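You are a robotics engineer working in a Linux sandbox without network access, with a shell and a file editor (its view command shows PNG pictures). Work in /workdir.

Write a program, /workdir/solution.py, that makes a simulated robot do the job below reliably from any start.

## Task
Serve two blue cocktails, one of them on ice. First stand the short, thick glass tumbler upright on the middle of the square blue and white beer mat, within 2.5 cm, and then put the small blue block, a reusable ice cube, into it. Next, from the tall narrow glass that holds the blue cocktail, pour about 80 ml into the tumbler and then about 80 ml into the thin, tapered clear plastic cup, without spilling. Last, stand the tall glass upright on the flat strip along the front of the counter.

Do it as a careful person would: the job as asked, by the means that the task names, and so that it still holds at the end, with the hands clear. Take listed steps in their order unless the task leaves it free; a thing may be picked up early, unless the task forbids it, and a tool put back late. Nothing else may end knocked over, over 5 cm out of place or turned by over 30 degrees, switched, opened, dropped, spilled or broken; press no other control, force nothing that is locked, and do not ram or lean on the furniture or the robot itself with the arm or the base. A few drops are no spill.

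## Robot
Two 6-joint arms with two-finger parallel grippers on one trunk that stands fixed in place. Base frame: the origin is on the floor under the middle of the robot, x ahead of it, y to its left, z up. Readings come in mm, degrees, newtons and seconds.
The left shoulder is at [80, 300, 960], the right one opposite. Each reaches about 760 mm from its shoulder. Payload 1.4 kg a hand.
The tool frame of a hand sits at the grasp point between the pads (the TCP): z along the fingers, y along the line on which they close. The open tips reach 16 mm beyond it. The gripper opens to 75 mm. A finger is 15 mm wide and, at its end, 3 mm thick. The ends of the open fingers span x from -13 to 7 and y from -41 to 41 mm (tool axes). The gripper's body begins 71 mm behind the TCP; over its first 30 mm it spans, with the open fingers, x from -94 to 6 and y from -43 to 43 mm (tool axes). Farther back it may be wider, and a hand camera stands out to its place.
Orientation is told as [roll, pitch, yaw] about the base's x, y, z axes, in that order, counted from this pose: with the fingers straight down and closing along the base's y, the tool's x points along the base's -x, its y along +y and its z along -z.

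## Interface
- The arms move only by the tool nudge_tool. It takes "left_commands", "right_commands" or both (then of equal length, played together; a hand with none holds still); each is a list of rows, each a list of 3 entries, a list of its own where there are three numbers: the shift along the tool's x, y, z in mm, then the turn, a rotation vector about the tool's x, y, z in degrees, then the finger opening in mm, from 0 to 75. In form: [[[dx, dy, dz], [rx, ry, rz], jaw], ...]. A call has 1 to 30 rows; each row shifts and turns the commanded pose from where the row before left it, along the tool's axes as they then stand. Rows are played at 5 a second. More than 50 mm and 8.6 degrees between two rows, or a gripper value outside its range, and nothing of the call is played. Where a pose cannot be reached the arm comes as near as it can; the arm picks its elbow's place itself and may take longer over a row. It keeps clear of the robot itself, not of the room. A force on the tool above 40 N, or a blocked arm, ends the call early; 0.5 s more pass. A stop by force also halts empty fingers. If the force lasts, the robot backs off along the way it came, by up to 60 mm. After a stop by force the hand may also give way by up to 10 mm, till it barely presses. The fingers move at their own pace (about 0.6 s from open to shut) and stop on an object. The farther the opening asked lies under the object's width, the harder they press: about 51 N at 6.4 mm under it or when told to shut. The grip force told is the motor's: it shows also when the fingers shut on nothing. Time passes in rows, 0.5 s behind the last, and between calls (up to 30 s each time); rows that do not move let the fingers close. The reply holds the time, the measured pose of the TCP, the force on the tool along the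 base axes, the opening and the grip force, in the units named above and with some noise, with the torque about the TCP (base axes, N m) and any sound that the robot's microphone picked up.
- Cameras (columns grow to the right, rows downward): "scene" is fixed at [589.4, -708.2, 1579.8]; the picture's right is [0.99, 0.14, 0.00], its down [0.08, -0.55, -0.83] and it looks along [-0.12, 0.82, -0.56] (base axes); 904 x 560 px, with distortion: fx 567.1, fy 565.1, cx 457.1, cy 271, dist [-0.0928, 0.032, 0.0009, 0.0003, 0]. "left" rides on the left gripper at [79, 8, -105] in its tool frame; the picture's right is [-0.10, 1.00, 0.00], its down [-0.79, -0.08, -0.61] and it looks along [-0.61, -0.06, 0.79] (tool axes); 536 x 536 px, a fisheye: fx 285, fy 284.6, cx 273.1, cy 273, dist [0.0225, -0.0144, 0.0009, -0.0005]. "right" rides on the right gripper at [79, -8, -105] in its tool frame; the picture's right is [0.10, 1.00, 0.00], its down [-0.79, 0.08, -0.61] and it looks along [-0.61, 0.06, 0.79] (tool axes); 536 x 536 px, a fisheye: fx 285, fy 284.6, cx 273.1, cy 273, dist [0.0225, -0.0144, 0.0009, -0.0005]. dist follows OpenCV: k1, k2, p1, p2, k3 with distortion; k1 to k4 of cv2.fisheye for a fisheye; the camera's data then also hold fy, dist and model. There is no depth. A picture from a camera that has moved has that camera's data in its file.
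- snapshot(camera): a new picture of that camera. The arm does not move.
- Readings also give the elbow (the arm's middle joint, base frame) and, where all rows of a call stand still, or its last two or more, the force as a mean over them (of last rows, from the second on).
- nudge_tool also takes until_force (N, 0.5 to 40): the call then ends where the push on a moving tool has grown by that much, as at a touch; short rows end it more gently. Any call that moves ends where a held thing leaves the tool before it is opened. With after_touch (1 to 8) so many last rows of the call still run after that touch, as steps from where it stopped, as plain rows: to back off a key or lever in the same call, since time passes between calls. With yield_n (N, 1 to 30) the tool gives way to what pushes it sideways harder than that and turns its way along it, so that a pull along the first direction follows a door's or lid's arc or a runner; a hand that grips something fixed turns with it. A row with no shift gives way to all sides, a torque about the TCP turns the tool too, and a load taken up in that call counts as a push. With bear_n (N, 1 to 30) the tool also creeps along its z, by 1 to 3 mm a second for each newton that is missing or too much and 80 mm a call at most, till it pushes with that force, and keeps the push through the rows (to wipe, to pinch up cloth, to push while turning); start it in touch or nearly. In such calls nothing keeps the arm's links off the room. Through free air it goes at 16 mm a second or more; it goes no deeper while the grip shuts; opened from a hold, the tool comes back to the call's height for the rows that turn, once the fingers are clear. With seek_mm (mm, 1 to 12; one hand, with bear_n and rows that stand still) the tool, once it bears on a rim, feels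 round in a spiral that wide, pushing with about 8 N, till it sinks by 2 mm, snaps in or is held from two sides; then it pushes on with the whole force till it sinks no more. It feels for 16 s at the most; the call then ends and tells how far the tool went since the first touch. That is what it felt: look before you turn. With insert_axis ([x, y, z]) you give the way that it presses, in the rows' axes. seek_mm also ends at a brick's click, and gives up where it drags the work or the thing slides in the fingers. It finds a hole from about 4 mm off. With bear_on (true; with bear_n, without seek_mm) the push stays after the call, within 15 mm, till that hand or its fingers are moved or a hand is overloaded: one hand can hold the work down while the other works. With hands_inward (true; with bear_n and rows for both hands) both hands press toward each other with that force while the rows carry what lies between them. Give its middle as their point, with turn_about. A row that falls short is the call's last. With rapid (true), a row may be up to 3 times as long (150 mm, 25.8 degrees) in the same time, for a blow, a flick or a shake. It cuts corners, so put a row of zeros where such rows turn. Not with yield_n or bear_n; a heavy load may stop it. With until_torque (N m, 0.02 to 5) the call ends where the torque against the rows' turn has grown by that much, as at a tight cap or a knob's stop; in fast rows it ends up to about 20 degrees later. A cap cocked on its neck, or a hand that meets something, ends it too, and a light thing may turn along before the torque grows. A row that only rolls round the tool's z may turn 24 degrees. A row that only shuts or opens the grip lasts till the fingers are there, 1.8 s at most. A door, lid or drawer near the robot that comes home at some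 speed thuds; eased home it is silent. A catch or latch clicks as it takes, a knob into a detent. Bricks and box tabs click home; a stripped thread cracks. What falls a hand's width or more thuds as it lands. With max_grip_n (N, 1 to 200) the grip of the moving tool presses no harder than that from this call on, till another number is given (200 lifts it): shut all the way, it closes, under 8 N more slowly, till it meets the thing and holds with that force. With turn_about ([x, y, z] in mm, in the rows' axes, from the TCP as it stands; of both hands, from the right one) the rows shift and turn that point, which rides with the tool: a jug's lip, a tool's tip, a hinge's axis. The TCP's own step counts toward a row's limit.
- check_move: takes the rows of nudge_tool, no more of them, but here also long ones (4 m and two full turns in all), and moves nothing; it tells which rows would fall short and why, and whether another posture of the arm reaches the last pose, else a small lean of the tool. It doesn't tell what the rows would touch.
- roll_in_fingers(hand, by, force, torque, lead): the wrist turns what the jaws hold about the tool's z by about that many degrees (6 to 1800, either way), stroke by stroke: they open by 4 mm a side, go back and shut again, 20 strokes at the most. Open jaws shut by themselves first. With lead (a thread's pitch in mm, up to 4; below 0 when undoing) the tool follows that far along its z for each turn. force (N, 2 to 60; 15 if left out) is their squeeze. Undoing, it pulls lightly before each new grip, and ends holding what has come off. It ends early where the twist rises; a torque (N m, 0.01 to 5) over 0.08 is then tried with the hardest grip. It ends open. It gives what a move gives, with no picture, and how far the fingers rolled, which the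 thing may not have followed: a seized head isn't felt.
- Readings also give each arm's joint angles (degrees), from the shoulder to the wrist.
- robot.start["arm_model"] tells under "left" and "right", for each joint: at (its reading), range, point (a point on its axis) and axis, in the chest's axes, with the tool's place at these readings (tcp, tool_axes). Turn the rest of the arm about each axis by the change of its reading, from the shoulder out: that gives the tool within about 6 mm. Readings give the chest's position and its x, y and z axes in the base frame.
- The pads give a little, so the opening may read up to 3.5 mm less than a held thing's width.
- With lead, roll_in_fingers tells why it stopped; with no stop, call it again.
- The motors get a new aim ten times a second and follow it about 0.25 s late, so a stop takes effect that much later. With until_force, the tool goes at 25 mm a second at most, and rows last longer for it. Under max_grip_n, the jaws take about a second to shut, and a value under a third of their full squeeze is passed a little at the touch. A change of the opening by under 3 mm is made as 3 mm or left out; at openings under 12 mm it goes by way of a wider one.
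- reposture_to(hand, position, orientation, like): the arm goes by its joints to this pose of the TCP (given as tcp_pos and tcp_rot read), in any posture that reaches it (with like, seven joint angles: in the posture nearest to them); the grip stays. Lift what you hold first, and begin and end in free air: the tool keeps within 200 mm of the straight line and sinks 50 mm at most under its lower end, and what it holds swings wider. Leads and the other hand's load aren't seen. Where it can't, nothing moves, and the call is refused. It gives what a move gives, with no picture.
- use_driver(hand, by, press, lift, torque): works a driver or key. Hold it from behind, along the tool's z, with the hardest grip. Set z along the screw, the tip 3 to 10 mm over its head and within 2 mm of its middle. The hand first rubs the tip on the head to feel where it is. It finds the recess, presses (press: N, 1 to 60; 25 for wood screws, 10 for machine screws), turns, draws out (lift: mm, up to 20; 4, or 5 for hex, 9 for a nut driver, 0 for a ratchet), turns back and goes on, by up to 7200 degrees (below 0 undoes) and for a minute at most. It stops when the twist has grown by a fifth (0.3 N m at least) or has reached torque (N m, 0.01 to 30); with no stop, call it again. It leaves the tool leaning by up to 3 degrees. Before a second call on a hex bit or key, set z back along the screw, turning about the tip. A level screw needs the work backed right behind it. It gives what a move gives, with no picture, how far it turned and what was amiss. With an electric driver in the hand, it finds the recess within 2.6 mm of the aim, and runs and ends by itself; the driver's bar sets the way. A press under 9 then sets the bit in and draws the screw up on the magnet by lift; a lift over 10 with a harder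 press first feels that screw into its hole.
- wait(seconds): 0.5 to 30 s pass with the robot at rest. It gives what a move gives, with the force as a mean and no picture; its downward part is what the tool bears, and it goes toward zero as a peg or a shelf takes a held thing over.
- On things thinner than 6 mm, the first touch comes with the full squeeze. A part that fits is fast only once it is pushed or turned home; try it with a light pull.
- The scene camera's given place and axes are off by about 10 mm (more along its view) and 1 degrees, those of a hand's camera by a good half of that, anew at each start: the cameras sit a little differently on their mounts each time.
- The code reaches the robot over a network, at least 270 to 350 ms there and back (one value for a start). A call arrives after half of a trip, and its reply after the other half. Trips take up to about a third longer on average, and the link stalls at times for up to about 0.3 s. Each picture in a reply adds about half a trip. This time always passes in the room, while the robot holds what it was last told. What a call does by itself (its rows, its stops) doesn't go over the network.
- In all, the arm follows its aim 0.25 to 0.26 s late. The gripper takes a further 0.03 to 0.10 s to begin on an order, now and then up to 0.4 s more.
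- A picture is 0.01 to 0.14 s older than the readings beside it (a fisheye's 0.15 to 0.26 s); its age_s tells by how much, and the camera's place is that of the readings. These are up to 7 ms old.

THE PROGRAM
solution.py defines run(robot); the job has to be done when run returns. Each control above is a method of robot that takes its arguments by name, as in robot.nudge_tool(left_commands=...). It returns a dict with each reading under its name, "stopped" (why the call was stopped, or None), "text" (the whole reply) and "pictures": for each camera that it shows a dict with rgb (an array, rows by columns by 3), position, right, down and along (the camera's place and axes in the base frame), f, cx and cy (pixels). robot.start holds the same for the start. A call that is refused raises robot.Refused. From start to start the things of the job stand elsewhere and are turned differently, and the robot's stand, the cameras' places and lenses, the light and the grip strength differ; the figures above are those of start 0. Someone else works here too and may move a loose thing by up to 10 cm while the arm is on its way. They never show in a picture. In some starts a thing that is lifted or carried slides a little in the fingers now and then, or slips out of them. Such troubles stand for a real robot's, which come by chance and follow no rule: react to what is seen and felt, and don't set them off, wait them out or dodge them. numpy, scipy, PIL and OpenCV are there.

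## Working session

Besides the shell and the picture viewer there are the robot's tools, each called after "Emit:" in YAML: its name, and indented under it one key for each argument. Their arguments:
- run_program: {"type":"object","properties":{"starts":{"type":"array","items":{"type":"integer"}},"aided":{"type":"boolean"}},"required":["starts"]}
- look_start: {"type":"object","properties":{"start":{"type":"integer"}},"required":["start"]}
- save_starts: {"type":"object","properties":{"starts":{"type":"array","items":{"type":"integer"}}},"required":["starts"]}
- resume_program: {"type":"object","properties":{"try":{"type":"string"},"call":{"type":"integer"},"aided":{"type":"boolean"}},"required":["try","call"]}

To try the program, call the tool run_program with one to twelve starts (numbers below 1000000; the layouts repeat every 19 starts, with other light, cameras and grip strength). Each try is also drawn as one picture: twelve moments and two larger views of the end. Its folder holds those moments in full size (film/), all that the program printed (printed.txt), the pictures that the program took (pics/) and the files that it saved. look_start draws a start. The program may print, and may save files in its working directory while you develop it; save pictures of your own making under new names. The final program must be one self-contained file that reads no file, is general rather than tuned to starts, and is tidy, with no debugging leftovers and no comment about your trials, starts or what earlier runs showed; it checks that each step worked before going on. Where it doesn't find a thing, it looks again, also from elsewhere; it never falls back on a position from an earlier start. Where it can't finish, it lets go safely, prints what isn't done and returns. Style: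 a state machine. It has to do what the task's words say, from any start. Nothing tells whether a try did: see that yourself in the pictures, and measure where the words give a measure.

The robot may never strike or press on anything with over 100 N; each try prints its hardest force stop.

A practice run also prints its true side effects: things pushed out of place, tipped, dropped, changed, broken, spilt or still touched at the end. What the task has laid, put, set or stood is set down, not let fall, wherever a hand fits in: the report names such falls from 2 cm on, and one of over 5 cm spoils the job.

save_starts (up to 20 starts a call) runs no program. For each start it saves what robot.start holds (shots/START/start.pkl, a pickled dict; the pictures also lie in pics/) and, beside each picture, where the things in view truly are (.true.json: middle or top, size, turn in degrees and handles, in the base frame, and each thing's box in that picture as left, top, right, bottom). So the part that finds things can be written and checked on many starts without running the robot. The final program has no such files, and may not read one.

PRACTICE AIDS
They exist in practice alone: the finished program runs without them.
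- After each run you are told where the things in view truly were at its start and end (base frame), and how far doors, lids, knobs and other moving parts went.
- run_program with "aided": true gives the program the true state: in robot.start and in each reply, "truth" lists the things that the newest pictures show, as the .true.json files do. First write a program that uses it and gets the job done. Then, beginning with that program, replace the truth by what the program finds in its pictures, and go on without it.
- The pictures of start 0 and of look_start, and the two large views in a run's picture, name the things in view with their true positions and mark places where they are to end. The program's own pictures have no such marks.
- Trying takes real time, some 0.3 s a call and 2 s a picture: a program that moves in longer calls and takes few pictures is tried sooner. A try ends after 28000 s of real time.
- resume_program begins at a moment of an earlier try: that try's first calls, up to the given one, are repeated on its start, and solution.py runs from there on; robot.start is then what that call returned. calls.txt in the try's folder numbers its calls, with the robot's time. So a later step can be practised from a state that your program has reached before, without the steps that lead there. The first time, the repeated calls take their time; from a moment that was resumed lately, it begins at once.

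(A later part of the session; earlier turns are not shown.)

View /tmp/a.png

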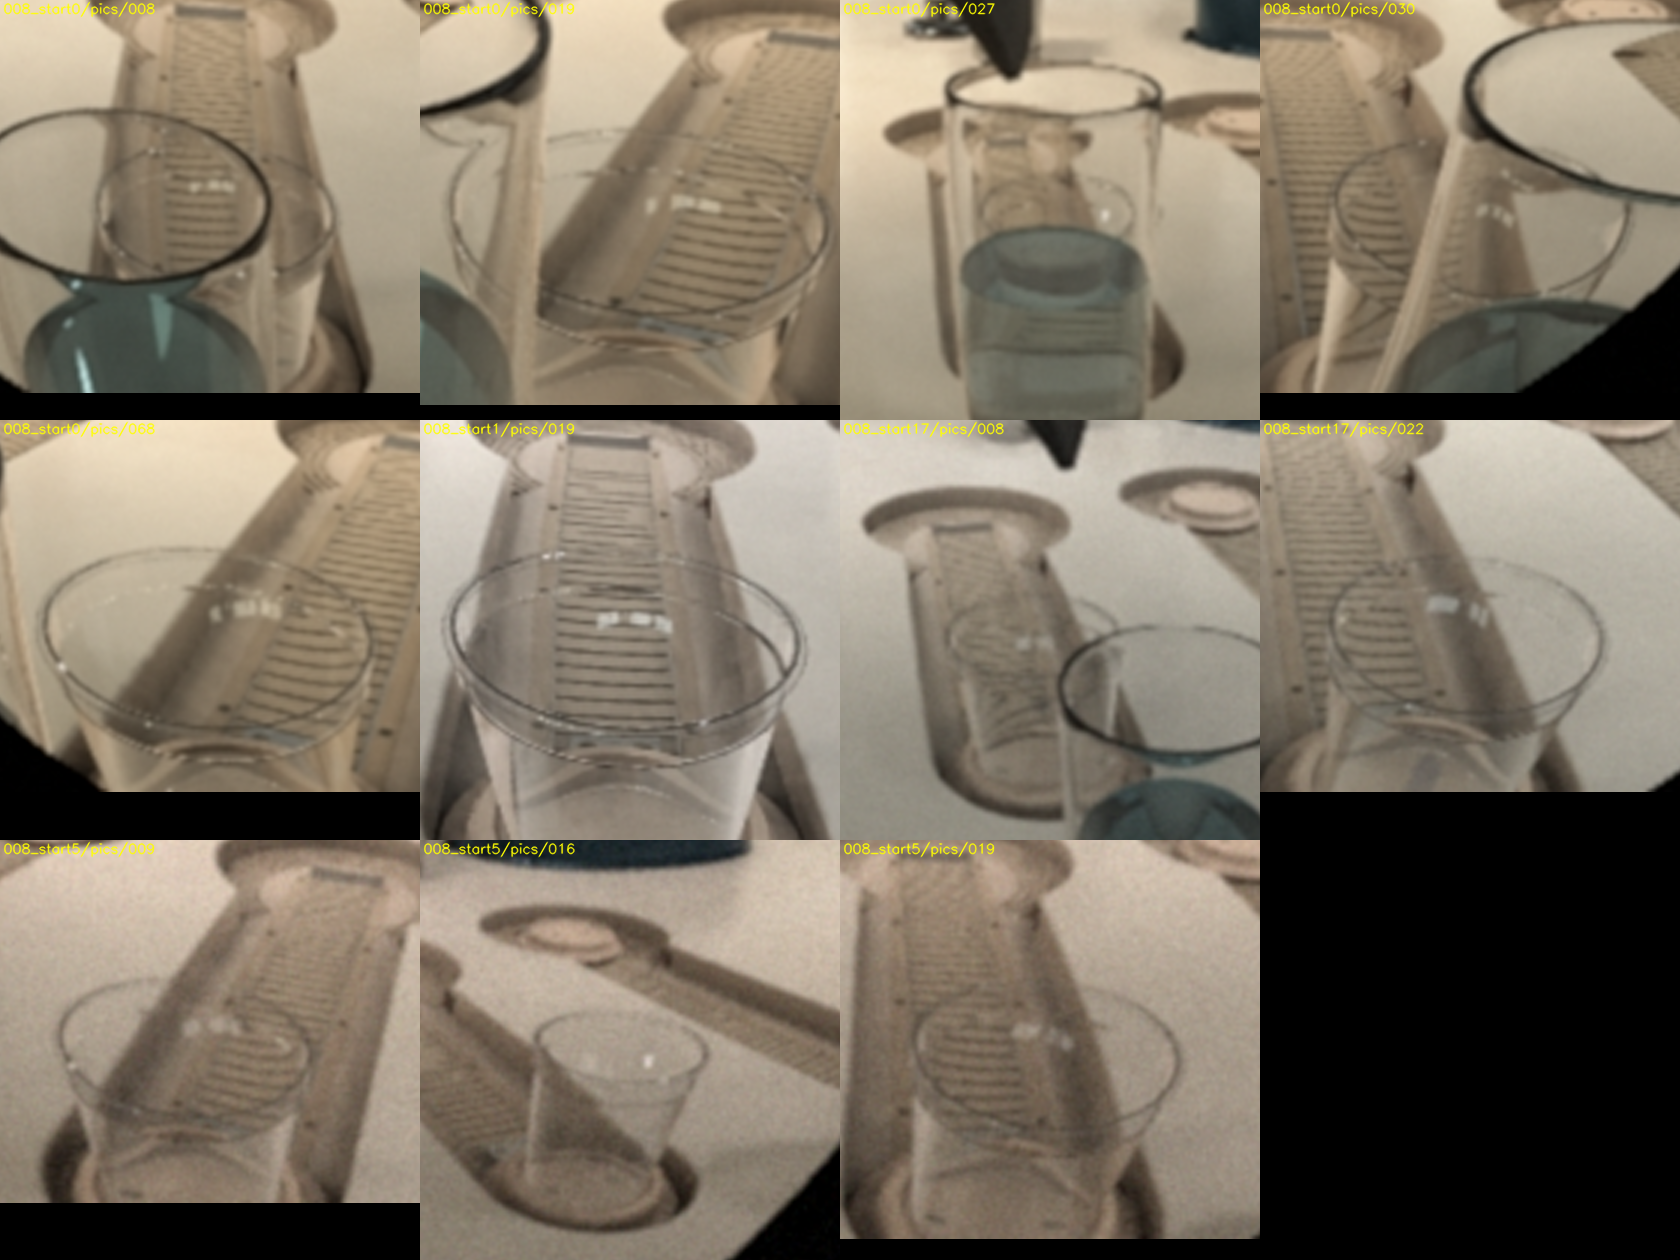

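```bash
cd /workdir/dev && cat > cdata.py <<'E'
"""cup candidates in all hand pictures -> /tmp/cdata.pkl"""
from runv import *
m=module(); out=[]
for run in sorted(glob.glob('/workdir/runs/%s_start*'%sys.argv[1])):
    log=pickle.load(open(run+'/log.pkl','rb')); P=[r['places']['cup'] for r in log if 'cup' in r.get('places',{})]
    if not P: continue
    P=P[-1]
    for r,h,v,T in replay(m,run,lambda r:'tip' not in r['tag'] and 'prepare' not in r['tag']):
        if h is None: continue
        px=v.project(m.CUP.outline(None)[0]+P[:3]); ray=v.position-P[:3]-75*m.UP; d=np.linalg.norm(ray); sl=np.degrees(np.arcsin(ray[2]/d))
        vis=v.sees(px).mean()
        for o,p in r['next']['places'].items():
            if o in('glass','tumbler'): cv2.polylines(v.usable,[np.rint(v.project(p[:3]+m.SHAPES[o].outline(None)[0])).astype(np.int32)],True,0,5)
        ax=v.axes[:,2]; C=m.CUP.candidates(v,np.array([[560,-450],[830,450.]]) if vis<.3 else P[:2]+np.array([[-130],[130]]),895+np.array([-16,0,16.]),6)
        S=[m.fit(v,m.CUP,c,m.CUP.reaches(v,c)) for c in C+[P]*int(vis>.3)]
        out.append(dict(name=os.path.basename(run).replace('_start',':')+':'+os.path.basename(r['file'])[:3],file=r['file'],pose=(v.position,v.axes),usable=np.packbits(v.usable),P=P,vis=vis,d=d,sl=sl,S=[tuple(s) for s in S]))
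pickle.dump(out,open('/tmp/cdata%s.pkl'%sys.argv[1],'wb')); print(len(out))
E
time python cdata.py 008
cat > tcup3.py <<'E'
from util import *
m=module(); D=sum([pickle.load(open(f,'rb')) for f in glob.glob('/tmp/cdata*.pkl')],[])
def ringpx(v,s,r=41,dz=0,n=240):
    fr=m.turn([*s.tilt,0]); a=np.arange(n)*360/n
    px=v.project((r*m.heading(a)+(dz-.5)*m.UP)@fr.T+s.place[:3]+75*m.UP); return px,m.across(np.roll(px,-1,0)-np.roll(px,1,0))
from scipy.ndimage import uniform_filter1d as uf
def score(v,s,win=7,c=0.03,fl=1.8):
    px,n=ringpx(v,s); offs=np.arange(-8,8.1,.5)
    def prof(k): return uf(m.sample(v.channels['dark'],px[:,None]+(offs+k)[None,:,None]*n[:,None]),win,axis=0,mode='wrap')
    a,b,e=prof(-fl),prof(0),prof(fl)
    st=np.maximum(b-np.maximum(a,e),.7*(np.minimum(a,e)-b)); cl=np.clip(st/c,0,1); vis=v.sees(px)
    on=cl[:,15:18].max(1); null=np.mean([cl[:,k-1:k+2].max(1) for k in(2,5,8,24,27,30)],0)
    w=max(vis.sum(),.7*len(px))
    dk=np.clip((b-np.maximum(a,e))/c,0,1); dn=np.mean([dk[:,k-1:k+2].max(1) for k in(2,5,8,24,27,30)],0)
    return np.array([on@vis/w,(on-null)@vis/w,dk[:,15:18].max(1)@vis/w,(dk[:,15:18].max(1)-dn)@vis/w])
TR=[];FA=[]
for d in D:
    v=m.View(load(d['file'])); v.position,v.axes=d['pose']; v.usable=np.unpackbits(d['usable'])[:536*536].reshape(536,536)
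    c0=v.project(d['P'][:3]+75*m.UP); t=[];f=[]
    for s in d['S']:
        s=m.Sighting(*s); z=s.place[2]-895
        if abs(z)>25 or np.hypot(*s.tilt)>11: continue
        e=np.linalg.norm(v.project(s.place[:3]+75*m.UP)-c0)*d['d']/285; row=np.r_[s.score,score(v,s),score(v,s,13,.02),z,e]
        (t if e<14 and d['vis']>.3 else f).append(row)
    if d['vis']>.6 and d['d']<450 and d['sl']>20:
        b=max(t,key=lambda r:r[4]) if t else np.zeros(11); TR.append(b)
        if b[4]<.35: print('weak',d['name'],'%.1f %.0f %.0f'%(d['vis'],d['d'],d['sl']),b)
    for r in f:
        FA.append(r)
        if r[4]>.3: print('FALSE',d['name'],r)
TR,FA=np.array(TR),np.array(FA); print(len(TR),len(FA))
for q in(5,15,50): print('true',q,np.percentile(TR,q,0))
for q in(50,95,99,100): print('false',q,np.percentile(FA,q,0))
E
python tcup3.py
```

```text
115
FALSE 008:0:008 [  0.4    0.47   0.35   0.44   0.39   0.48   0.35   0.47   0.42 -22.49  46.51]
FALSE 008:0:012 [  0.66   0.82   0.48   0.82   0.65   0.83   0.46   0.83   0.65 -13.26  96.4 ]
FALSE 008:0:012 [  0.68   0.76   0.41   0.76   0.59   0.78   0.37   0.78   0.59  -5.   717.5 ]
FALSE 008:0:012 [  0.62   0.73   0.44   0.63   0.5    0.76   0.45   0.66   0.52   4.23 339.71]
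FALSE 008:0:012 [ 0.76  0.89  0.47  0.83  0.62  0.91  0.47  0.85  0.64 -2.07 84.37]
FALSE 008:0:012 [  0.7    0.82   0.48   0.82   0.65   0.83   0.46   0.83   0.65 -14.71  96.51]
FALSE 008:0:012 [  0.59   0.74   0.49   0.64   0.55   0.77   0.48   0.67   0.57   6.32 734.23]
FALSE 008:0:015 [  0.63   0.66   0.33   0.62   0.44   0.71   0.31   0.65   0.44  13.14 125.47]
FALSE 008:0:015 [  0.59   0.67   0.36   0.63   0.47   0.72   0.33   0.67   0.47  13.82 125.04]
FALSE 008:0:015 [ 0.62  0.67  0.33  0.67  0.48  0.68  0.31  0.68  0.47 15.23 89.17]
FALSE 008:0:015 [ 0.65  0.72  0.33  0.71  0.51  0.73  0.3   0.71  0.49 13.22 91.97]
FALSE 008:0:015 [ 0.6   0.66  0.28  0.66  0.47  0.7   0.28  0.69  0.48 14.03 92.54]
FALSE 008:0:015 [  0.62   0.64   0.33   0.64   0.46   0.66   0.31   0.66   0.45  14.74 111.52]
FALSE 008:0:019 [ 0.45  0.48  0.39  0.47  0.42  0.49  0.39  0.49  0.43 17.18 58.1 ]
FALSE 008:0:023 [  0.62   0.7    0.41   0.69   0.56   0.7    0.37   0.7    0.56  16.2  130.91]
FALSE 008:0:023 [  0.63   0.69   0.41   0.69   0.56   0.7    0.37   0.7    0.56  16.44 131.11]
FALSE 008:0:023 [  0.62   0.76   0.39   0.7    0.5    0.79   0.38   0.71   0.48   9.38 799.11]
FALSE 008:0:023 [  0.56   0.71   0.41   0.71   0.56   0.75   0.4    0.74   0.57   0.19 386.34]
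FALSE 008:0:023 [  0.55   0.75   0.47   0.75   0.59   0.78   0.47   0.78   0.62  14.69 388.27]
FALSE 008:0:023 [  0.63   0.7    0.41   0.69   0.56   0.7    0.37   0.7    0.57  16.45 131.27]
weak 008:0:027 1.0 375 22 [0.4  0.44 0.23 0.43 0.34 0.44 0.21 0.44 0.35 7.3  9.57]
FALSE 008:0:027 [  0.65   0.79   0.59   0.71   0.64   0.82   0.58   0.75   0.67 -10.98  99.54]
FALSE 008:0:027 [ 0.54  0.65  0.45  0.65  0.56  0.71  0.48  0.71  0.62 10.19 93.7 ]
FALSE 008:0:027 [ 0.6   0.66  0.48  0.6   0.5   0.75  0.54  0.68  0.58 20.12 91.31]
FALSE 008:0:030 [  0.37   0.44   0.35   0.36   0.32   0.48   0.37   0.39   0.35 -21.41  64.18]
FALSE 008:0:030 [ 0.46  0.52  0.43  0.5   0.46  0.56  0.46  0.53  0.5  14.29 75.63]
FALSE 008:0:034 [  0.57   0.67   0.4    0.6    0.47   0.63   0.33   0.59   0.45  -4.4  571.02]
FALSE 008:0:034 [  0.54   0.56   0.29   0.55   0.42   0.61   0.32   0.59   0.46  12.75 578.41]
FALSE 008:0:034 [  0.51   0.54   0.28   0.52   0.42   0.55   0.25   0.53   0.42   0.88 370.91]
FALSE 008:0:034 [  0.56   0.57   0.32   0.57   0.44   0.59   0.32   0.59   0.46   4.76 587.91]
FALSE 008:0:034 [  0.54   0.6    0.32   0.59   0.46   0.6    0.3    0.59   0.45  -0.79 583.53]
FALSE 008:0:038 [  0.54   0.69   0.49   0.67   0.58   0.69   0.47   0.67   0.57   7.01 236.9 ]
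FALSE 008:0:038 [  0.49   0.51   0.3    0.5    0.41   0.52   0.3    0.5    0.4   14.7  239.57]
FALSE 008:0:038 [  0.48   0.55   0.34   0.53   0.44   0.57   0.34   0.54   0.44   7.19 238.06]
FALSE 008:0:042 [  0.51   0.52   0.21   0.51   0.37   0.54   0.2    0.54   0.39  -0.66 664.83]
FALSE 008:0:042 [  0.49   0.5    0.22   0.48   0.33   0.52   0.2    0.48   0.31  13.73 652.84]
FALSE 008:0:042 [  0.52   0.53   0.27   0.51   0.39   0.55   0.27   0.52   0.37   8.84 648.29]
FALSE 008:0:042 [  0.52   0.53   0.29   0.52   0.4    0.55   0.28   0.55   0.41   5.76 892.52]
FALSE 008:0:042 [  0.55   0.58   0.33   0.51   0.4    0.59   0.31   0.52   0.41   1.85 656.24]
FALSE 008:0:046 [  0.65   0.84   0.62   0.72   0.67   0.88   0.65   0.76   0.71 -14.29 148.6 ]
FALSE 008:0:046 [  0.68   0.76   0.5    0.64   0.55   0.8    0.52   0.68   0.59  -9.02 123.24]
FALSE 008:0:046 [  0.66   0.84   0.62   0.72   0.67   0.88   0.64   0.75   0.71 -14.73 148.52]
FALSE 008:0:046 [  0.68   0.84   0.62   0.72   0.67   0.88   0.65   0.76   0.71 -14.29 148.61]
FALSE 008:0:046 [  0.65   0.84   0.63   0.72   0.67   0.89   0.65   0.76   0.72 -13.55 148.68]
FALSE 008:0:046 [  0.65   0.76   0.51   0.64   0.55   0.8    0.53   0.68   0.59  -9.23 123.25]
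FALSE 008:0:049 [ 0.55  0.52  0.3   0.51  0.43  0.57  0.32  0.57  0.48  0.74 59.59]
FALSE 008:0:049 [  0.49   0.71   0.48   0.61   0.55   0.77   0.51   0.67   0.61 -13.42  65.06]
FALSE 008:0:049 [ 0.52  0.5   0.28  0.5   0.41  0.55  0.3   0.55  0.46  0.78 59.76]
FALSE 008:0:049 [ 0.43  0.53  0.42  0.43  0.4   0.55  0.42  0.45  0.43 19.87 66.66]
FALSE 008:0:053 [ 0.61  0.69  0.36  0.66  0.46  0.73  0.38  0.7   0.5  -0.75 71.34]
FALSE 008:0:053 [ 0.56  0.62  0.35  0.61  0.46  0.64  0.35  0.64  0.49  0.85 81.71]
FALSE 008:0:053 [ 0.57  0.65  0.37  0.65  0.5   0.7   0.4   0.7   0.55 -5.42 85.1 ]
FALSE 008:0:053 [ 0.65  0.7   0.37  0.7   0.52  0.7   0.38  0.7   0.54  8.04 68.3 ]
FALSE 008:0:053 [ 0.67  0.77  0.48  0.51  0.34  0.77  0.44  0.5   0.32 -9.02 62.99]
FALSE 008:0:053 [  0.64   0.72   0.4    0.7    0.53   0.74   0.4    0.72   0.54 -16.53  88.45]
FALSE 008:0:057 [ 0.56  0.62  0.32  0.57  0.48  0.62  0.26  0.58  0.5  -2.57 77.35]
FALSE 008:0:057 [ 0.5   0.59  0.29  0.55  0.47  0.59  0.24  0.55  0.47 -1.97 77.59]
FALSE 008:0:057 [ 0.48  0.58  0.3   0.51  0.4   0.63  0.29  0.54  0.42 -0.48 60.65]
FALSE 008:0:061 [  0.47   0.57   0.35   0.5    0.36   0.59   0.35   0.53   0.39  18.67 820.11]
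FALSE 008:0:061 [  0.61   0.77   0.5    0.65   0.54   0.81   0.51   0.68   0.56 -14.39 382.04]
FALSE 008:0:061 [  0.61   0.81   0.5    0.73   0.51   0.84   0.53   0.78   0.55 -19.52 205.88]
FALSE 008:0:061 [  0.58   0.73   0.41   0.67   0.44   0.73   0.39   0.68   0.43  -6.36 226.71]
FALSE 008:0:061 [  0.51   0.72   0.45   0.7    0.56   0.76   0.48   0.75   0.6    2.35 812.88]
FALSE 008:0:061 [  0.6    0.72   0.43   0.68   0.46   0.75   0.44   0.71   0.48   4.21 231.43]
FALSE 008:0:068 [ 0.53  0.58  0.38  0.58  0.49  0.58  0.35  0.58  0.48 23.48 77.01]
FALSE 008:0:074 [  0.68   0.82   0.44   0.82   0.62   0.84   0.44   0.84   0.64 -19.36 541.88]
FALSE 008:0:074 [  0.56   0.75   0.46   0.75   0.6    0.79   0.47   0.79   0.64  -8.23 538.7 ]
FALSE 008:0:074 [  0.45   0.61   0.32   0.51   0.39   0.62   0.29   0.53   0.4  -11.85 555.28]
FALSE 008:0:087 [ 0.7   0.72  0.52  0.58  0.45  0.77  0.55  0.61  0.47 -1.26 77.89]
FALSE 008:0:087 [ 0.7   0.73  0.53  0.58  0.45  0.77  0.55  0.6   0.46 -2.11 78.01]
FALSE 008:0:087 [ 0.7   0.73  0.53  0.58  0.45  0.77  0.55  0.6   0.46 -2.13 78.03]
FALSE 008:0:087 [ 0.71  0.72  0.52  0.58  0.45  0.77  0.55  0.6   0.47 -1.58 77.92]
FALSE 008:0:097 [ 0.59  0.67  0.42  0.61  0.53  0.71  0.45  0.66  0.59 -2.43 34.4 ]
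FALSE 008:0:097 [ 0.52  0.58  0.32  0.55  0.46  0.63  0.34  0.58  0.49 -9.59 44.37]
FALSE 008:0:113 [ 0.44  0.5   0.36  0.46  0.4   0.57  0.4   0.53  0.47  4.26 16.93]
FALSE 008:0:115 [ 0.68  0.8   0.55  0.76  0.7   0.86  0.58  0.82  0.75 -3.14 33.18]
FALSE 008:0:115 [ 0.65  0.78  0.52  0.73  0.67  0.84  0.55  0.79  0.74 -0.13 32.51]
FALSE 008:0:115 [  0.61   0.72   0.47   0.72   0.63   0.74   0.46   0.74   0.65 -12.81  37.79]
FALSE 008:0:115 [ 0.64  0.78  0.52  0.73  0.67  0.84  0.56  0.8   0.74 -0.94 32.58]
FALSE 008:0:115 [ 0.62  0.72  0.48  0.67  0.61  0.74  0.47  0.69  0.64 -0.49 28.44]
FALSE 008:0:117 [  0.46   0.55   0.28   0.48   0.33   0.58   0.31   0.51   0.36 -22.9  129.06]
FALSE 008:0:117 [  0.55   0.57   0.27   0.53   0.38   0.59   0.29   0.56   0.41 -10.89 133.33]
FALSE 008:0:117 [  0.47   0.51   0.31   0.47   0.38   0.5    0.27   0.46   0.36  13.69 144.66]
FALSE 008:0:119 [  0.68   0.82   0.49   0.81   0.66   0.84   0.46   0.84   0.68  -9.29 270.18]
FALSE 008:0:119 [  0.67   0.8    0.46   0.79   0.65   0.83   0.43   0.83   0.67 -10.63 270.08]
FALSE 008:0:119 [  0.62   0.77   0.4    0.77   0.6    0.78   0.37   0.78   0.59 -15.64 273.28]
FALSE 008:0:119 [  0.68   0.8    0.46   0.79   0.65   0.83   0.43   0.83   0.67 -10.67 270.05]
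FALSE 008:0:119 [  0.65   0.79   0.49   0.77   0.63   0.8    0.46   0.8    0.65  -4.1  271.59]
FALSE 008:0:131 [ 0.7   0.77  0.54  0.62  0.47  0.81  0.54  0.64  0.47 -8.83 70.42]
FALSE 008:0:131 [  0.6    0.67   0.32   0.59   0.42   0.69   0.33   0.6    0.44 -19.21  22.84]
FALSE 008:0:131 [ 0.69  0.77  0.53  0.62  0.47  0.81  0.53  0.64  0.47 -8.51 70.36]
FALSE 008:0:136 [  0.42   0.45   0.34   0.38   0.34   0.5    0.37   0.42   0.39 -12.5   50.95]
FALSE 008:0:150 [ 0.53  0.54  0.37  0.49  0.41  0.54  0.36  0.48  0.4  13.2  88.57]
FALSE 008:0:150 [ 0.51  0.56  0.38  0.5   0.41  0.56  0.38  0.5   0.41  9.78 86.59]
FALSE 008:0:150 [ 0.51  0.54  0.37  0.49  0.41  0.54  0.36  0.48  0.4  13.79 88.75]
FALSE 008:0:150 [ 0.62  0.67  0.36  0.56  0.36  0.7   0.37  0.57  0.35 -8.97 70.99]
FALSE 008:0:150 [ 0.57  0.56  0.38  0.49  0.39  0.59  0.4   0.5   0.4   8.51 85.63]
FALSE 008:0:150 [ 0.36  0.44  0.28  0.41  0.32  0.48  0.3   0.44  0.35 -7.37 30.83]
FALSE 008:0:155 [ 0.49  0.5   0.36  0.5   0.43  0.49  0.34  0.49  0.42  3.33 92.53]
FALSE 008:0:155 [ 0.57  0.59  0.4   0.55  0.42  0.6   0.41  0.55  0.41 -3.62 88.01]
FALSE 008:0:155 [  0.57   0.62   0.36   0.6    0.43   0.61   0.36   0.6    0.43 -10.15  76.19]
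FALSE 008:0:155 [ 0.45  0.51  0.38  0.42  0.36  0.51  0.37  0.42  0.35 10.68 94.36]
FALSE 008:0:155 [ 0.59  0.64  0.37  0.49  0.31  0.7   0.44  0.53  0.35 -6.92 73.21]
FALSE 008:0:164 [ 0.62  0.61  0.41  0.56  0.43  0.62  0.42  0.57  0.43 -1.65 88.96]
FALSE 008:0:164 [ 0.49  0.51  0.37  0.5   0.44  0.49  0.35  0.49  0.43  4.87 93.34]
FALSE 008:0:164 [ 0.58  0.69  0.4   0.54  0.35  0.79  0.5   0.59  0.4  -3.65 73.36]
FALSE 008:0:164 [  0.51   0.63   0.34   0.53   0.37   0.67   0.37   0.55   0.39 -18.04  70.36]
FALSE 008:0:164 [ 0.49  0.5   0.37  0.5   0.43  0.49  0.35  0.49  0.43  5.34 93.73]
FALSE 008:0:166 [ 0.46  0.46  0.25  0.45  0.34  0.47  0.25  0.46  0.35 -3.4  41.04]
FALSE 008:0:166 [  0.58   0.7    0.53   0.65   0.58   0.74   0.54   0.7    0.63 -16.34  43.36]
FALSE 008:0:166 [  0.49   0.54   0.38   0.54   0.49   0.53   0.35   0.53   0.48 -17.47  41.99]
FALSE 008:0:166 [ 0.38  0.52  0.39  0.46  0.4   0.57  0.43  0.49  0.43  0.47 40.66]
FALSE 008:0:166 [  0.58   0.71   0.54   0.67   0.6    0.73   0.53   0.69   0.62 -15.81  43.2 ]
FALSE 008:0:166 [  0.46   0.61   0.44   0.57   0.49   0.66   0.46   0.62   0.53 -14.22  41.8 ]
FALSE 008:0:170 [ 0.5   0.61  0.4   0.6   0.48  0.63  0.39  0.62  0.5  -7.21 49.05]
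FALSE 008:0:170 [ 0.47  0.48  0.29  0.46  0.35  0.49  0.28  0.47  0.36 10.96 47.82]
FALSE 008:0:170 [  0.56   0.69   0.53   0.62   0.56   0.72   0.53   0.66   0.59 -10.78  50.81]
FALSE 008:0:170 [ 0.48  0.61  0.42  0.59  0.49  0.68  0.47  0.66  0.55 -5.62 48.84]
FALSE 008:0:170 [  0.55   0.69   0.52   0.62   0.56   0.73   0.53   0.67   0.59 -10.47  50.75]
FALSE 008:0:173 [ 0.42  0.49  0.32  0.44  0.36  0.5   0.3   0.46  0.38  0.53 37.27]
FALSE 008:0:173 [  0.47   0.53   0.34   0.53   0.46   0.51   0.29   0.51   0.44 -20.13  34.89]
FALSE 008:0:173 [  0.59   0.67   0.51   0.66   0.61   0.69   0.51   0.68   0.64 -15.83  34.3 ]
FALSE 008:0:184 [ 0.42  0.49  0.34  0.44  0.36  0.52  0.35  0.47  0.4   1.35 35.83]
FALSE 008:0:184 [  0.54   0.61   0.44   0.61   0.55   0.62   0.42   0.62   0.56 -24.85  34.4 ]
FALSE 008:0:184 [ 0.35  0.42  0.17  0.42  0.31  0.45  0.19  0.44  0.33 11.75 61.87]
FALSE 008:0:195 [  0.47   0.52   0.29   0.46   0.33   0.53   0.29   0.47   0.35 -11.41  36.83]
FALSE 008:1:008 [  0.63   0.75   0.46   0.75   0.6    0.75   0.42   0.75   0.58  10.76 107.67]
FALSE 008:1:008 [ 0.6   0.64  0.43  0.63  0.53  0.65  0.42  0.65  0.56 13.08 48.25]
FALSE 008:1:012 [ 0.58  0.62  0.34  0.61  0.5   0.66  0.37  0.66  0.56 17.62 91.1 ]
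FALSE 008:1:012 [  0.56   0.58   0.31   0.56   0.44   0.57   0.27   0.57   0.45  14.84 107.13]
FALSE 008:1:012 [ 0.57  0.59  0.32  0.57  0.46  0.6   0.32  0.59  0.49 15.25 91.03]
FALSE 008:1:015 [  0.69   0.75   0.3    0.62   0.46   0.79   0.27   0.63   0.46 -17.95  14.9 ]
FALSE 008:1:015 [  0.61   0.67   0.32   0.61   0.43   0.74   0.34   0.65   0.46 -15.01  19.26]
FALSE 008:1:019 [ 0.44  0.51  0.36  0.51  0.44  0.56  0.38  0.55  0.47 21.31 44.29]
FALSE 008:1:024 [  0.72   0.79   0.37   0.69   0.57   0.83   0.36   0.74   0.62 -12.68 581.23]
FALSE 008:1:024 [  0.63   0.77   0.5    0.76   0.65   0.82   0.51   0.81   0.7  -23.77 286.7 ]
FALSE 008:1:024 [  0.72   0.79   0.36   0.68   0.56   0.83   0.36   0.72   0.61 -13.67 581.54]
FALSE 008:1:024 [  0.73   0.8    0.38   0.67   0.55   0.83   0.37   0.7    0.58 -14.94 581.87]
FALSE 008:1:024 [  0.4    0.57   0.3    0.55   0.41   0.55   0.27   0.55   0.41  -7.23 287.81]
FALSE 008:1:024 [  0.56   0.8    0.43   0.7    0.55   0.87   0.47   0.77   0.62 -11.28 598.25]
FALSE 008:1:040 [  0.91   0.99   0.68   0.91   0.77   1.     0.66   0.91   0.77  15.39 132.17]
FALSE 008:1:040 [  0.88   1.     0.69   0.67   0.54   1.     0.65   0.7    0.56  14.45 127.28]
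FALSE 008:1:040 [  0.83   1.     0.64   0.6    0.44   1.     0.6    0.64   0.46  14.76 123.51]
FALSE 008:1:040 [  0.88   1.     0.65   0.91   0.77   1.     0.59   0.94   0.78  13.26 125.22]
FALSE 008:1:040 [  0.82   0.87   0.52   0.68   0.53   0.86   0.45   0.7    0.51  15.84 117.02]
FALSE 008:1:040 [ 0.76  0.78  0.48  0.53  0.39  0.82  0.51  0.56  0.43 14.46 61.87]
FALSE 008:1:051 [  0.44   0.52   0.36   0.41   0.32   0.58   0.42   0.46   0.37 -19.1   14.15]
FALSE 008:1:051 [ 0.56  0.61  0.49  0.61  0.55  0.64  0.52  0.64  0.59 17.24 68.58]
FALSE 008:1:051 [ 0.5   0.61  0.43  0.61  0.53  0.63  0.43  0.63  0.54 -7.6  57.74]
FALSE 008:1:068 [ 0.59  0.67  0.5   0.6   0.55  0.68  0.47  0.61  0.55 12.68 53.15]
FALSE 008:1:068 [ 0.44  0.57  0.42  0.56  0.5   0.61  0.44  0.6   0.53 10.19 47.16]
FALSE 008:1:071 [ 0.5   0.54  0.43  0.52  0.46  0.53  0.41  0.51  0.44 19.41 89.1 ]
FALSE 008:1:073 [ 0.6   0.65  0.47  0.59  0.54  0.67  0.46  0.62  0.56 -5.65 44.59]
FALSE 008:1:073 [ 0.55  0.66  0.48  0.6   0.55  0.68  0.48  0.62  0.57 -5.67 44.67]
FALSE 008:1:073 [ 0.57  0.75  0.6   0.7   0.66  0.77  0.6   0.72  0.69  9.12 43.56]
FALSE 008:1:076 [ 0.52  0.54  0.41  0.53  0.47  0.58  0.45  0.57  0.52 20.05 50.05]
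FALSE 008:1:088 [  0.57   0.69   0.42   0.66   0.51   0.69   0.39   0.65   0.5  -19.03  48.48]
FALSE 008:1:088 [ 0.42  0.56  0.41  0.55  0.5   0.58  0.42  0.57  0.52  3.08 46.29]
FALSE 008:1:092 [ 0.73  0.86  0.67  0.74  0.67  0.88  0.66  0.76  0.68  7.56 93.87]
FALSE 008:1:092 [ 0.7   0.85  0.66  0.73  0.66  0.87  0.64  0.75  0.67  8.43 93.52]
FALSE 008:1:105 [  0.52   0.53   0.38   0.5    0.44   0.51   0.35   0.48   0.41   3.77 112.91]
FALSE 008:1:105 [  0.51   0.53   0.4    0.53   0.46   0.57   0.44   0.56   0.5   14.45 122.92]
FALSE 008:1:105 [  0.48   0.48   0.31   0.47   0.38   0.52   0.34   0.51   0.41   8.29 117.37]
FALSE 008:1:105 [  0.6    0.69   0.47   0.67   0.53   0.7    0.47   0.7    0.55 -18.34 115.04]
FALSE 008:1:105 [  0.47   0.48   0.31   0.47   0.37   0.51   0.33   0.5    0.41   8.74 117.41]
FALSE 008:1:108 [  0.47   0.49   0.32   0.48   0.38   0.52   0.35   0.52   0.41   9.18 119.78]
FALSE 008:1:108 [  0.52   0.56   0.41   0.5    0.41   0.57   0.42   0.49   0.4    1.81 119.26]
< truncated lines 169-193 >
...0.56   0.42   0.54   0.48   0.6    0.44   0.58   0.52 -10.87  33.22]
FALSE 008:1:146 [ 0.43  0.5   0.31  0.44  0.36  0.52  0.31  0.47  0.39 -2.67 42.01]
FALSE 008:1:156 [ 0.4   0.45  0.27  0.41  0.33  0.48  0.27  0.43  0.35 -0.24 42.72]
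FALSE 008:1:156 [  0.55   0.66   0.47   0.63   0.57   0.68   0.46   0.64   0.58 -21.9   38.64]
FALSE 008:1:156 [  0.56   0.59   0.4    0.55   0.49   0.61   0.38   0.58   0.51 -17.19  38.54]
FALSE 008:1:156 [  0.38   0.53   0.38   0.5    0.43   0.58   0.42   0.53   0.47 -14.93  33.57]
FALSE 008:1:168 [  0.36   0.52   0.29   0.48   0.32   0.6    0.35   0.59   0.42 -21.73  18.51]
FALSE 008:1:168 [  0.48   0.55   0.4    0.42   0.37   0.58   0.43   0.48   0.43 -11.2   42.52]
FALSE 008:17:008 [ 0.36  0.46  0.29  0.4   0.31  0.5   0.31  0.43  0.33  2.97 54.81]
FALSE 008:17:012 [  0.64   0.72   0.43   0.7    0.55   0.77   0.47   0.76   0.6   -2.48 104.83]
FALSE 008:17:012 [  0.64   0.71   0.43   0.69   0.55   0.75   0.47   0.75   0.61  -0.19 105.05]
FALSE 008:17:012 [  0.67   0.74   0.44   0.71   0.56   0.79   0.48   0.78   0.62  -4.46 105.1 ]
FALSE 008:17:012 [  0.58   0.63   0.4    0.61   0.49   0.65   0.4    0.64   0.52   6.05 106.28]
FALSE 008:17:012 [  0.59   0.63   0.39   0.6    0.48   0.64   0.4    0.63   0.52   6.11 105.84]
FALSE 008:17:012 [  0.64   0.7    0.43   0.68   0.54   0.74   0.46   0.73   0.6    0.36 104.95]
FALSE 008:17:016 [ 0.47  0.61  0.4   0.52  0.41  0.64  0.41  0.54  0.41 16.02 71.89]
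FALSE 008:17:019 [ 0.66  0.78  0.53  0.78  0.67  0.79  0.54  0.79  0.68 -5.   59.38]
FALSE 008:17:019 [ 0.66  0.79  0.54  0.74  0.66  0.82  0.56  0.77  0.68 -0.81 56.16]
FALSE 008:17:019 [ 0.67  0.7   0.48  0.64  0.55  0.73  0.5   0.67  0.58 22.87 52.14]
FALSE 008:17:019 [ 0.66  0.78  0.53  0.78  0.67  0.79  0.54  0.79  0.69 -5.29 59.16]
FALSE 008:17:027 [  0.69   0.72   0.44   0.72   0.57   0.75   0.47   0.75   0.61 -17.27  69.86]
FALSE 008:17:027 [  0.67   0.72   0.44   0.72   0.57   0.75   0.46   0.75   0.61 -16.85  69.94]
FALSE 008:17:027 [ 0.56  0.61  0.37  0.59  0.47  0.61  0.36  0.61  0.5  -3.13 68.73]
FALSE 008:17:027 [  0.69   0.72   0.44   0.72   0.57   0.76   0.47   0.76   0.62 -17.8   69.59]
FALSE 008:17:042 [ 0.51  0.76  0.37  0.76  0.61  0.76  0.33  0.76  0.61 22.47 78.14]
FALSE 008:17:054 [ 0.58  0.69  0.55  0.64  0.57  0.76  0.58  0.71  0.62 -9.99 87.58]
FALSE 008:17:054 [ 0.5   0.61  0.35  0.49  0.36  0.69  0.39  0.53  0.38  5.18 41.13]
FALSE 008:17:059 [  0.57   0.75   0.5    0.75   0.64   0.78   0.5    0.78   0.67  -2.87 228.45]
FALSE 008:17:059 [  0.57   0.76   0.49   0.76   0.64   0.78   0.49   0.78   0.66  -4.24 228.55]
FALSE 008:17:059 [  0.67   0.75   0.41   0.75   0.61   0.74   0.37   0.74   0.6  -18.97 226.14]
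FALSE 008:17:059 [  0.52   0.53   0.3    0.51   0.4    0.55   0.31   0.52   0.42  13.44 229.38]
FALSE 008:17:059 [  0.52   0.69   0.48   0.61   0.5    0.71   0.49   0.63   0.5   -7.94 237.68]
FALSE 008:17:071 [ 0.69  0.8   0.56  0.72  0.67  0.81  0.55  0.74  0.69 -1.92 43.87]
FALSE 008:17:071 [ 0.67  0.79  0.55  0.72  0.66  0.8   0.54  0.73  0.67 -3.73 43.72]
FALSE 008:17:071 [ 0.7   0.8   0.56  0.72  0.67  0.81  0.55  0.74  0.69 -2.11 43.86]
FALSE 008:17:074 [ 0.65  0.73  0.53  0.66  0.61  0.75  0.53  0.68  0.63 -5.22 44.53]
FALSE 008:17:074 [ 0.57  0.77  0.58  0.7   0.65  0.77  0.57  0.71  0.66  2.77 45.27]
FALSE 008:17:074 [ 0.62  0.73  0.54  0.66  0.61  0.74  0.53  0.68  0.63 -4.47 44.55]
FALSE 008:17:074 [ 0.62  0.61  0.43  0.6   0.52  0.65  0.45  0.64  0.55 21.94 37.46]
FALSE 008:17:074 [ 0.68  0.8   0.63  0.76  0.72  0.85  0.66  0.8   0.77  9.51 45.47]
FALSE 008:17:078 [  0.7    0.77   0.49   0.71   0.61   0.82   0.52   0.75   0.65 -22.54  36.72]
FALSE 008:17:078 [  0.62   0.7    0.44   0.64   0.5    0.77   0.48   0.69   0.53 -17.05  26.6 ]
FALSE 008:17:078 [  0.67   0.76   0.49   0.69   0.6    0.8    0.51   0.73   0.64 -18.2   37.76]
FALSE 008:17:078 [  0.66   0.76   0.5    0.7    0.61   0.81   0.52   0.74   0.65 -19.05  37.5 ]
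FALSE 008:17:088 [ 0.74  0.8   0.6   0.73  0.66  0.8   0.58  0.74  0.67 13.16 79.49]
FALSE 008:17:088 [ 0.73  0.8   0.6   0.73  0.66  0.79  0.58  0.74  0.68 13.97 79.59]
FALSE 008:17:088 [ 0.73  0.81  0.61  0.73  0.66  0.82  0.59  0.74  0.67 11.71 79.3 ]
FALSE 008:17:088 [ 0.75  0.8   0.6   0.73  0.66  0.81  0.58  0.74  0.68 14.42 79.56]
FALSE 008:17:088 [ 0.73  0.79  0.6   0.72  0.66  0.79  0.58  0.74  0.68 14.1  79.55]
FALSE 008:17:092 [ 0.6   0.67  0.52  0.67  0.61  0.67  0.49  0.67  0.61 20.03 57.12]
FALSE 008:17:092 [  0.34   0.42   0.31   0.36   0.33   0.47   0.35   0.41   0.38 -21.24  42.12]
FALSE 008:17:092 [ 0.52  0.56  0.38  0.53  0.49  0.58  0.38  0.55  0.5  12.76 55.3 ]
FALSE 008:17:103 [ 0.67  0.75  0.49  0.75  0.66  0.86  0.56  0.86  0.76 15.11 14.66]
FALSE 008:17:103 [ 0.68  0.79  0.52  0.79  0.69  0.9   0.59  0.9   0.8  14.35 14.56]
FALSE 008:17:103 [ 0.68  0.78  0.52  0.78  0.69  0.9   0.59  0.9   0.8  14.45 14.45]
FALSE 008:17:107 [  0.73   0.85   0.54   0.81   0.68   0.89   0.56   0.85   0.72 -11.16  45.72]
FALSE 008:17:117 [ 0.74  0.88  0.57  0.82  0.68  0.91  0.58  0.85  0.71 -9.48 44.64]
FALSE 008:17:132 [ 0.46  0.47  0.27  0.44  0.33  0.48  0.26  0.46  0.35 -4.51 55.65]
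FALSE 008:17:132 [ 0.57  0.6   0.39  0.53  0.44  0.63  0.38  0.55  0.46 -1.48 63.9 ]
FALSE 008:17:132 [ 0.4   0.43  0.32  0.42  0.38  0.45  0.34  0.45  0.41 -6.97 52.34]
FALSE 008:17:132 [ 0.46  0.47  0.27  0.44  0.33  0.48  0.26  0.46  0.35 -5.33 55.81]
FALSE 008:17:135 [ 0.46  0.66  0.49  0.64  0.55  0.72  0.51  0.68  0.59 -8.82 82.61]
FALSE 008:17:135 [ 0.43  0.66  0.49  0.63  0.55  0.71  0.52  0.68  0.59 -7.19 82.25]
FALSE 008:17:135 [ 0.38  0.37  0.26  0.37  0.3   0.39  0.27  0.39  0.33  2.49 34.91]
FALSE 008:17:135 [  0.46   0.65   0.47   0.65   0.56   0.68   0.48   0.68   0.59 -12.15  81.69]
FALSE 008:17:135 [ 0.5   0.6   0.4   0.56  0.45  0.63  0.41  0.6   0.5  13.84 89.96]
FALSE 008:17:139 [ 0.54  0.51  0.31  0.46  0.38  0.55  0.33  0.49  0.41 -4.99 52.74]
FALSE 008:17:139 [  0.58   0.66   0.48   0.63   0.58   0.68   0.48   0.65   0.59 -23.    48.49]
FALSE 008:17:139 [  0.39   0.45   0.25   0.44   0.33   0.48   0.27   0.48   0.37 -13.22  45.5 ]
FALSE 008:17:149 [  0.47   0.58   0.36   0.57   0.47   0.62   0.37   0.6    0.51 -20.65  45.83]
FALSE 008:17:149 [  0.45   0.58   0.42   0.56   0.48   0.62   0.44   0.6    0.52 -13.02  40.81]
FALSE 008:17:149 [  0.57   0.68   0.51   0.65   0.59   0.72   0.5    0.68   0.62 -20.    50.37]
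FALSE 008:17:149 [ 0.5   0.54  0.3   0.48  0.34  0.55  0.29  0.49  0.35 -9.5  52.95]
FALSE 008:17:159 [ 0.39  0.52  0.37  0.51  0.44  0.57  0.39  0.56  0.48 -7.06 48.78]
FALSE 008:17:159 [  0.6    0.66   0.5    0.62   0.57   0.69   0.5    0.64   0.59 -19.51  52.35]
FALSE 008:17:159 [  0.44   0.57   0.41   0.55   0.49   0.6    0.43   0.58   0.52 -12.56  42.98]
FALSE 008:17:159 [  0.43   0.55   0.38   0.53   0.46   0.6    0.42   0.57   0.5  -15.35  45.5 ]
FALSE 008:17:159 [ 0.4   0.49  0.31  0.49  0.39  0.54  0.35  0.54  0.44 -8.14 49.18]
FALSE 008:17:171 [ 0.63  0.69  0.53  0.68  0.59  0.71  0.54  0.71  0.61  1.61 42.74]
FALSE 008:17:171 [ 0.58  0.64  0.46  0.64  0.56  0.64  0.45  0.64  0.57  4.86 44.41]
FALSE 008:5:009 [  0.58   0.67   0.48   0.65   0.54   0.7    0.49   0.67   0.56  23.01 102.32]
FALSE 008:5:011 [  0.74   0.81   0.58   0.75   0.68   0.85   0.6    0.79   0.71 -11.11  58.13]
FALSE 008:5:011 [  0.74   0.82   0.59   0.75   0.68   0.87   0.61   0.8    0.73 -11.38  58.04]
FALSE 008:5:011 [ 0.63  0.66  0.49  0.63  0.61  0.7   0.52  0.68  0.67  8.51 50.65]
FALSE 008:5:011 [  0.76   0.81   0.58   0.75   0.67   0.85   0.59   0.79   0.71 -11.16  58.16]
FALSE 008:5:016 [ 0.6   0.69  0.48  0.67  0.58  0.73  0.49  0.69  0.6  18.27 66.49]
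FALSE 008:5:016 [ 0.64  0.7   0.52  0.61  0.57  0.73  0.52  0.63  0.59 15.65 60.  ]
FALSE 008:5:016 [ 0.66  0.72  0.54  0.64  0.59  0.75  0.55  0.67  0.62 14.05 60.  ]
FALSE 008:5:023 [  0.56   0.64   0.28   0.5    0.39   0.69   0.29   0.54   0.44   3.44 600.16]
FALSE 008:5:023 [  0.75   0.79   0.45   0.79   0.62   0.82   0.47   0.82   0.65 -11.91 607.2 ]
FALSE 008:5:023 [  0.51   0.63   0.28   0.48   0.37   0.66   0.29   0.51   0.4    3.62 600.1 ]
FALSE 008:5:023 [  0.74   0.78   0.45   0.78   0.62   0.81   0.45   0.81   0.64 -11.   607.04]
FALSE 008:5:023 [  0.47   0.55   0.14   0.53   0.39   0.56   0.11   0.54   0.4    9.36 585.06]
FALSE 008:5:023 [  0.44   0.59   0.42   0.57   0.5    0.65   0.44   0.62   0.54   0.16 300.36]
FALSE 008:5:038 [ 0.82  0.86  0.6   0.86  0.77  0.84  0.53  0.84  0.76 18.2  31.23]
FALSE 008:5:038 [ 0.86  0.87  0.58  0.57  0.44  0.9   0.57  0.56  0.43 19.09 39.49]
FALSE 008:5:038 [ 0.82  0.86  0.59  0.47  0.37  0.9   0.57  0.46  0.34 19.89 37.31]
FALSE 008:5:038 [ 0.46  0.52  0.18  0.48  0.32  0.59  0.21  0.54  0.36  8.84 15.48]
FALSE 008:5:050 [  0.7    0.7    0.53   0.68   0.6    0.78   0.58   0.75   0.66   8.83 106.15]
FALSE 008:5:054 [  0.73   0.77   0.43   0.76   0.63   0.77   0.43   0.77   0.64 -14.35 196.4 ]
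FALSE 008:5:054 [  0.79   0.8    0.46   0.8    0.64   0.81   0.45   0.81   0.65 -18.15 196.19]
FALSE 008:5:054 [  0.61   0.72   0.46   0.61   0.48   0.73   0.43   0.62   0.49 -15.51 204.7 ]
FALSE 008:5:054 [  0.69   0.74   0.45   0.74   0.62   0.75   0.44   0.75   0.63  -7.81 198.2 ]
FALSE 008:5:054 [  0.73   0.79   0.46   0.79   0.64   0.8    0.45   0.8    0.65 -16.49 196.47]
FALSE 008:5:068 [  0.78   0.82   0.5    0.79   0.67   0.82   0.48   0.79   0.67  16.13 289.84]
FALSE 008:5:068 [  0.74   0.85   0.62   0.76   0.72   0.84   0.58   0.77   0.73  15.45 237.15]
FALSE 008:5:068 [  0.76   0.82   0.5    0.79   0.67   0.82   0.48   0.79   0.67  14.26 289.85]
FALSE 008:5:068 [  0.65   0.7    0.31   0.57   0.5    0.72   0.31   0.6    0.52  16.5  332.36]
FALSE 008:5:068 [  0.79   0.82   0.51   0.79   0.68   0.82   0.48   0.79   0.67  16.39 289.97]
FALSE 008:5:068 [  0.79   0.82   0.51   0.8    0.68   0.82   0.49   0.8    0.68  16.75 289.98]
FALSE 008:5:070 [ 0.5   0.65  0.45  0.62  0.51  0.68  0.47  0.65  0.53 23.45 91.01]
FALSE 008:5:070 [  0.61   0.74   0.57   0.68   0.61   0.74   0.56   0.69   0.61  15.02 100.41]
FALSE 008:5:070 [ 0.58  0.61  0.4   0.61  0.5   0.67  0.44  0.67  0.55 13.19 89.71]
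FALSE 008:5:073 [ 0.72  0.78  0.59  0.72  0.67  0.79  0.57  0.72  0.67 11.45 71.33]
FALSE 008:5:073 [ 0.68  0.78  0.62  0.72  0.68  0.78  0.6   0.73  0.7  16.65 71.65]
FALSE 008:5:073 [ 0.68  0.79  0.62  0.73  0.69  0.78  0.59  0.73  0.69 16.77 71.66]
FALSE 008:5:075 [ 0.7   0.75  0.52  0.75  0.64  0.79  0.55  0.79  0.67  2.66 93.58]
FALSE 008:5:075 [ 0.69  0.75  0.53  0.75  0.65  0.79  0.56  0.79  0.69  3.03 93.64]
FALSE 008:5:075 [  0.49   0.53   0.38   0.48   0.4    0.55   0.4    0.52   0.44 -16.79  59.78]
FALSE 008:5:086 [  0.7    0.85   0.53   0.75   0.65   0.88   0.52   0.76   0.66  -5.19 384.46]
FALSE 008:5:086 [  0.72   0.76   0.43   0.76   0.6    0.76   0.4    0.76   0.61   5.27 389.21]
FALSE 008:5:086 [  0.72   0.8    0.39   0.73   0.65   0.81   0.38   0.75   0.68  10.1  376.87]
FALSE 008:5:086 [  0.71   0.78   0.41   0.62   0.54   0.78   0.38   0.63   0.55  15.63 378.38]
FALSE 008:5:086 [  0.69   0.79   0.38   0.72   0.64   0.8    0.37   0.73   0.66  11.2  377.2 ]
FALSE 008:5:086 [  0.75   0.8    0.39   0.73   0.65   0.81   0.38   0.74   0.67   8.89 376.95]
FALSE 008:5:103 [  0.7    0.85   0.56   0.81   0.71   0.87   0.58   0.84   0.75 -12.16  65.35]
FALSE 008:5:103 [  0.75   0.85   0.56   0.81   0.7    0.88   0.59   0.85   0.75 -11.66  65.24]
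FALSE 008:5:106 [  0.78   0.87   0.57   0.82   0.71   0.9    0.58   0.87   0.76 -11.93  64.3 ]
FALSE 008:5:114 [  0.8    0.88   0.59   0.84   0.74   0.92   0.62   0.89   0.79 -11.3   62.34]
FALSE 008:5:114 [ 0.57  0.6   0.35  0.49  0.39  0.64  0.37  0.53  0.42  2.2  34.27]
FALSE 008:5:114 [  0.79   0.88   0.58   0.84   0.74   0.92   0.61   0.88   0.79 -12.14  62.41]
FALSE 008:5:122 [  0.74   0.81   0.52   0.75   0.65   0.86   0.55   0.79   0.69 -15.82  61.93]
FALSE 008:5:122 [  0.73   0.81   0.53   0.76   0.67   0.85   0.56   0.79   0.7  -14.71  62.06]
FALSE 008:5:122 [  0.73   0.81   0.52   0.76   0.66   0.86   0.56   0.79   0.7  -14.61  62.05]
FALSE 008:5:131 [  0.8    0.9    0.61   0.85   0.76   0.92   0.61   0.87   0.79 -13.24  63.2 ]
FALSE 008:5:131 [  0.72   0.8    0.49   0.75   0.63   0.84   0.5    0.78   0.66 -21.64  60.88]
FALSE 008:5:131 [ 0.57  0.62  0.35  0.57  0.46  0.71  0.4   0.65  0.53 11.24 34.77]
FALSE 008:5:134 [ 0.43  0.52  0.36  0.51  0.43  0.56  0.39  0.55  0.47 -8.66 47.85]
FALSE 008:5:134 [ 0.47  0.51  0.31  0.43  0.32  0.52  0.31  0.44  0.33 -7.31 53.26]
FALSE 008:5:134 [  0.4    0.53   0.36   0.52   0.44   0.55   0.38   0.54   0.46 -10.23  47.98]
FALSE 008:5:138 [ 0.44  0.47  0.32  0.42  0.35  0.52  0.37  0.46  0.41  0.95 46.47]
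FALSE 008:5:138 [  0.42   0.56   0.4    0.53   0.47   0.6    0.43   0.56   0.5  -14.18  33.57]
FALSE 008:5:138 [  0.41   0.56   0.4    0.54   0.48   0.58   0.42   0.55   0.49 -15.26  33.75]
FALSE 008:5:148 [  0.48   0.51   0.28   0.47   0.36   0.51   0.24   0.47   0.35 -14.98  46.54]
FALSE 008:5:148 [ 0.4   0.49  0.32  0.47  0.39  0.52  0.34  0.51  0.42 -8.82 42.31]
FALSE 008:5:148 [ 0.49  0.56  0.41  0.55  0.49  0.58  0.43  0.58  0.52 -9.44 38.44]
FALSE 008:5:158 [ 0.45  0.5   0.33  0.5   0.4   0.52  0.36  0.52  0.43 -1.99 42.44]
FALSE 008:5:158 [  0.52   0.58   0.41   0.55   0.48   0.61   0.44   0.57   0.51 -19.91  47.39]
FALSE 008:5:158 [ 0.46  0.49  0.32  0.49  0.39  0.51  0.34  0.51  0.42 -3.15 42.66]
FALSE 008:5:158 [ 0.29  0.44  0.29  0.43  0.36  0.49  0.32  0.49  0.42 17.65 38.81]
FALSE 008:5:158 [ 0.4   0.44  0.28  0.38  0.3   0.47  0.31  0.39  0.32  5.4  51.89]
FALSE 008:5:169 [ 0.38  0.49  0.35  0.45  0.39  0.53  0.41  0.5   0.44 -7.55 39.76]
FALSE 008:5:169 [  0.5    0.58   0.41   0.58   0.5    0.64   0.48   0.64   0.57 -16.8   42.33]
FALSE 008:5:169 [  0.47   0.5    0.33   0.45   0.37   0.51   0.34   0.47   0.39 -17.95  46.3 ]
FALSE 008:5:169 [ 0.33  0.45  0.3   0.44  0.35  0.49  0.33  0.48  0.39 15.04 36.59]
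FALSE 008:5:178 [  0.47   0.56   0.41   0.54   0.47   0.6    0.45   0.58   0.52 -15.43  35.81]
FALSE 008:5:178 [ 0.42  0.47  0.27  0.41  0.33  0.48  0.28  0.43  0.35 -2.93 45.93]
FALSE 008:5:178 [ 0.41  0.44  0.25  0.44  0.31  0.46  0.28  0.46  0.35 -7.22 37.51]
FALSE 008:5:189 [ 0.67  0.68  0.49  0.68  0.63  0.73  0.54  0.73  0.69 -7.07 52.47]
46 440
true 5 [ 0.49  0.62  0.39  0.56  0.44  0.64  0.42  0.6   0.48 -5.53  0.58]
true 15 [ 0.53  0.68  0.46  0.62  0.49  0.7   0.48  0.66  0.52 -2.65  0.74]
true 50 [ 0.71  0.81  0.63  0.81  0.71  0.88  0.65  0.87  0.76 -0.69  1.79]
false 50 [ 0.56  0.63  0.39  0.56  0.46  0.66  0.39  0.59  0.48 -4.43 62.06]
false 95 [  0.76   0.85   0.59   0.79   0.68   0.88   0.59   0.83   0.71  17.19 581.24]
false 99 [  0.83   0.94   0.65   0.85   0.76   0.95   0.65   0.89   0.79  22.26 727.71]
false 100 [  0.91   1.     0.69   0.91   0.77   1.     0.66   0.94   0.8   23.48 892.52]
real	1m48.077s
user	1m45.159s
sys	0m7.616s
```

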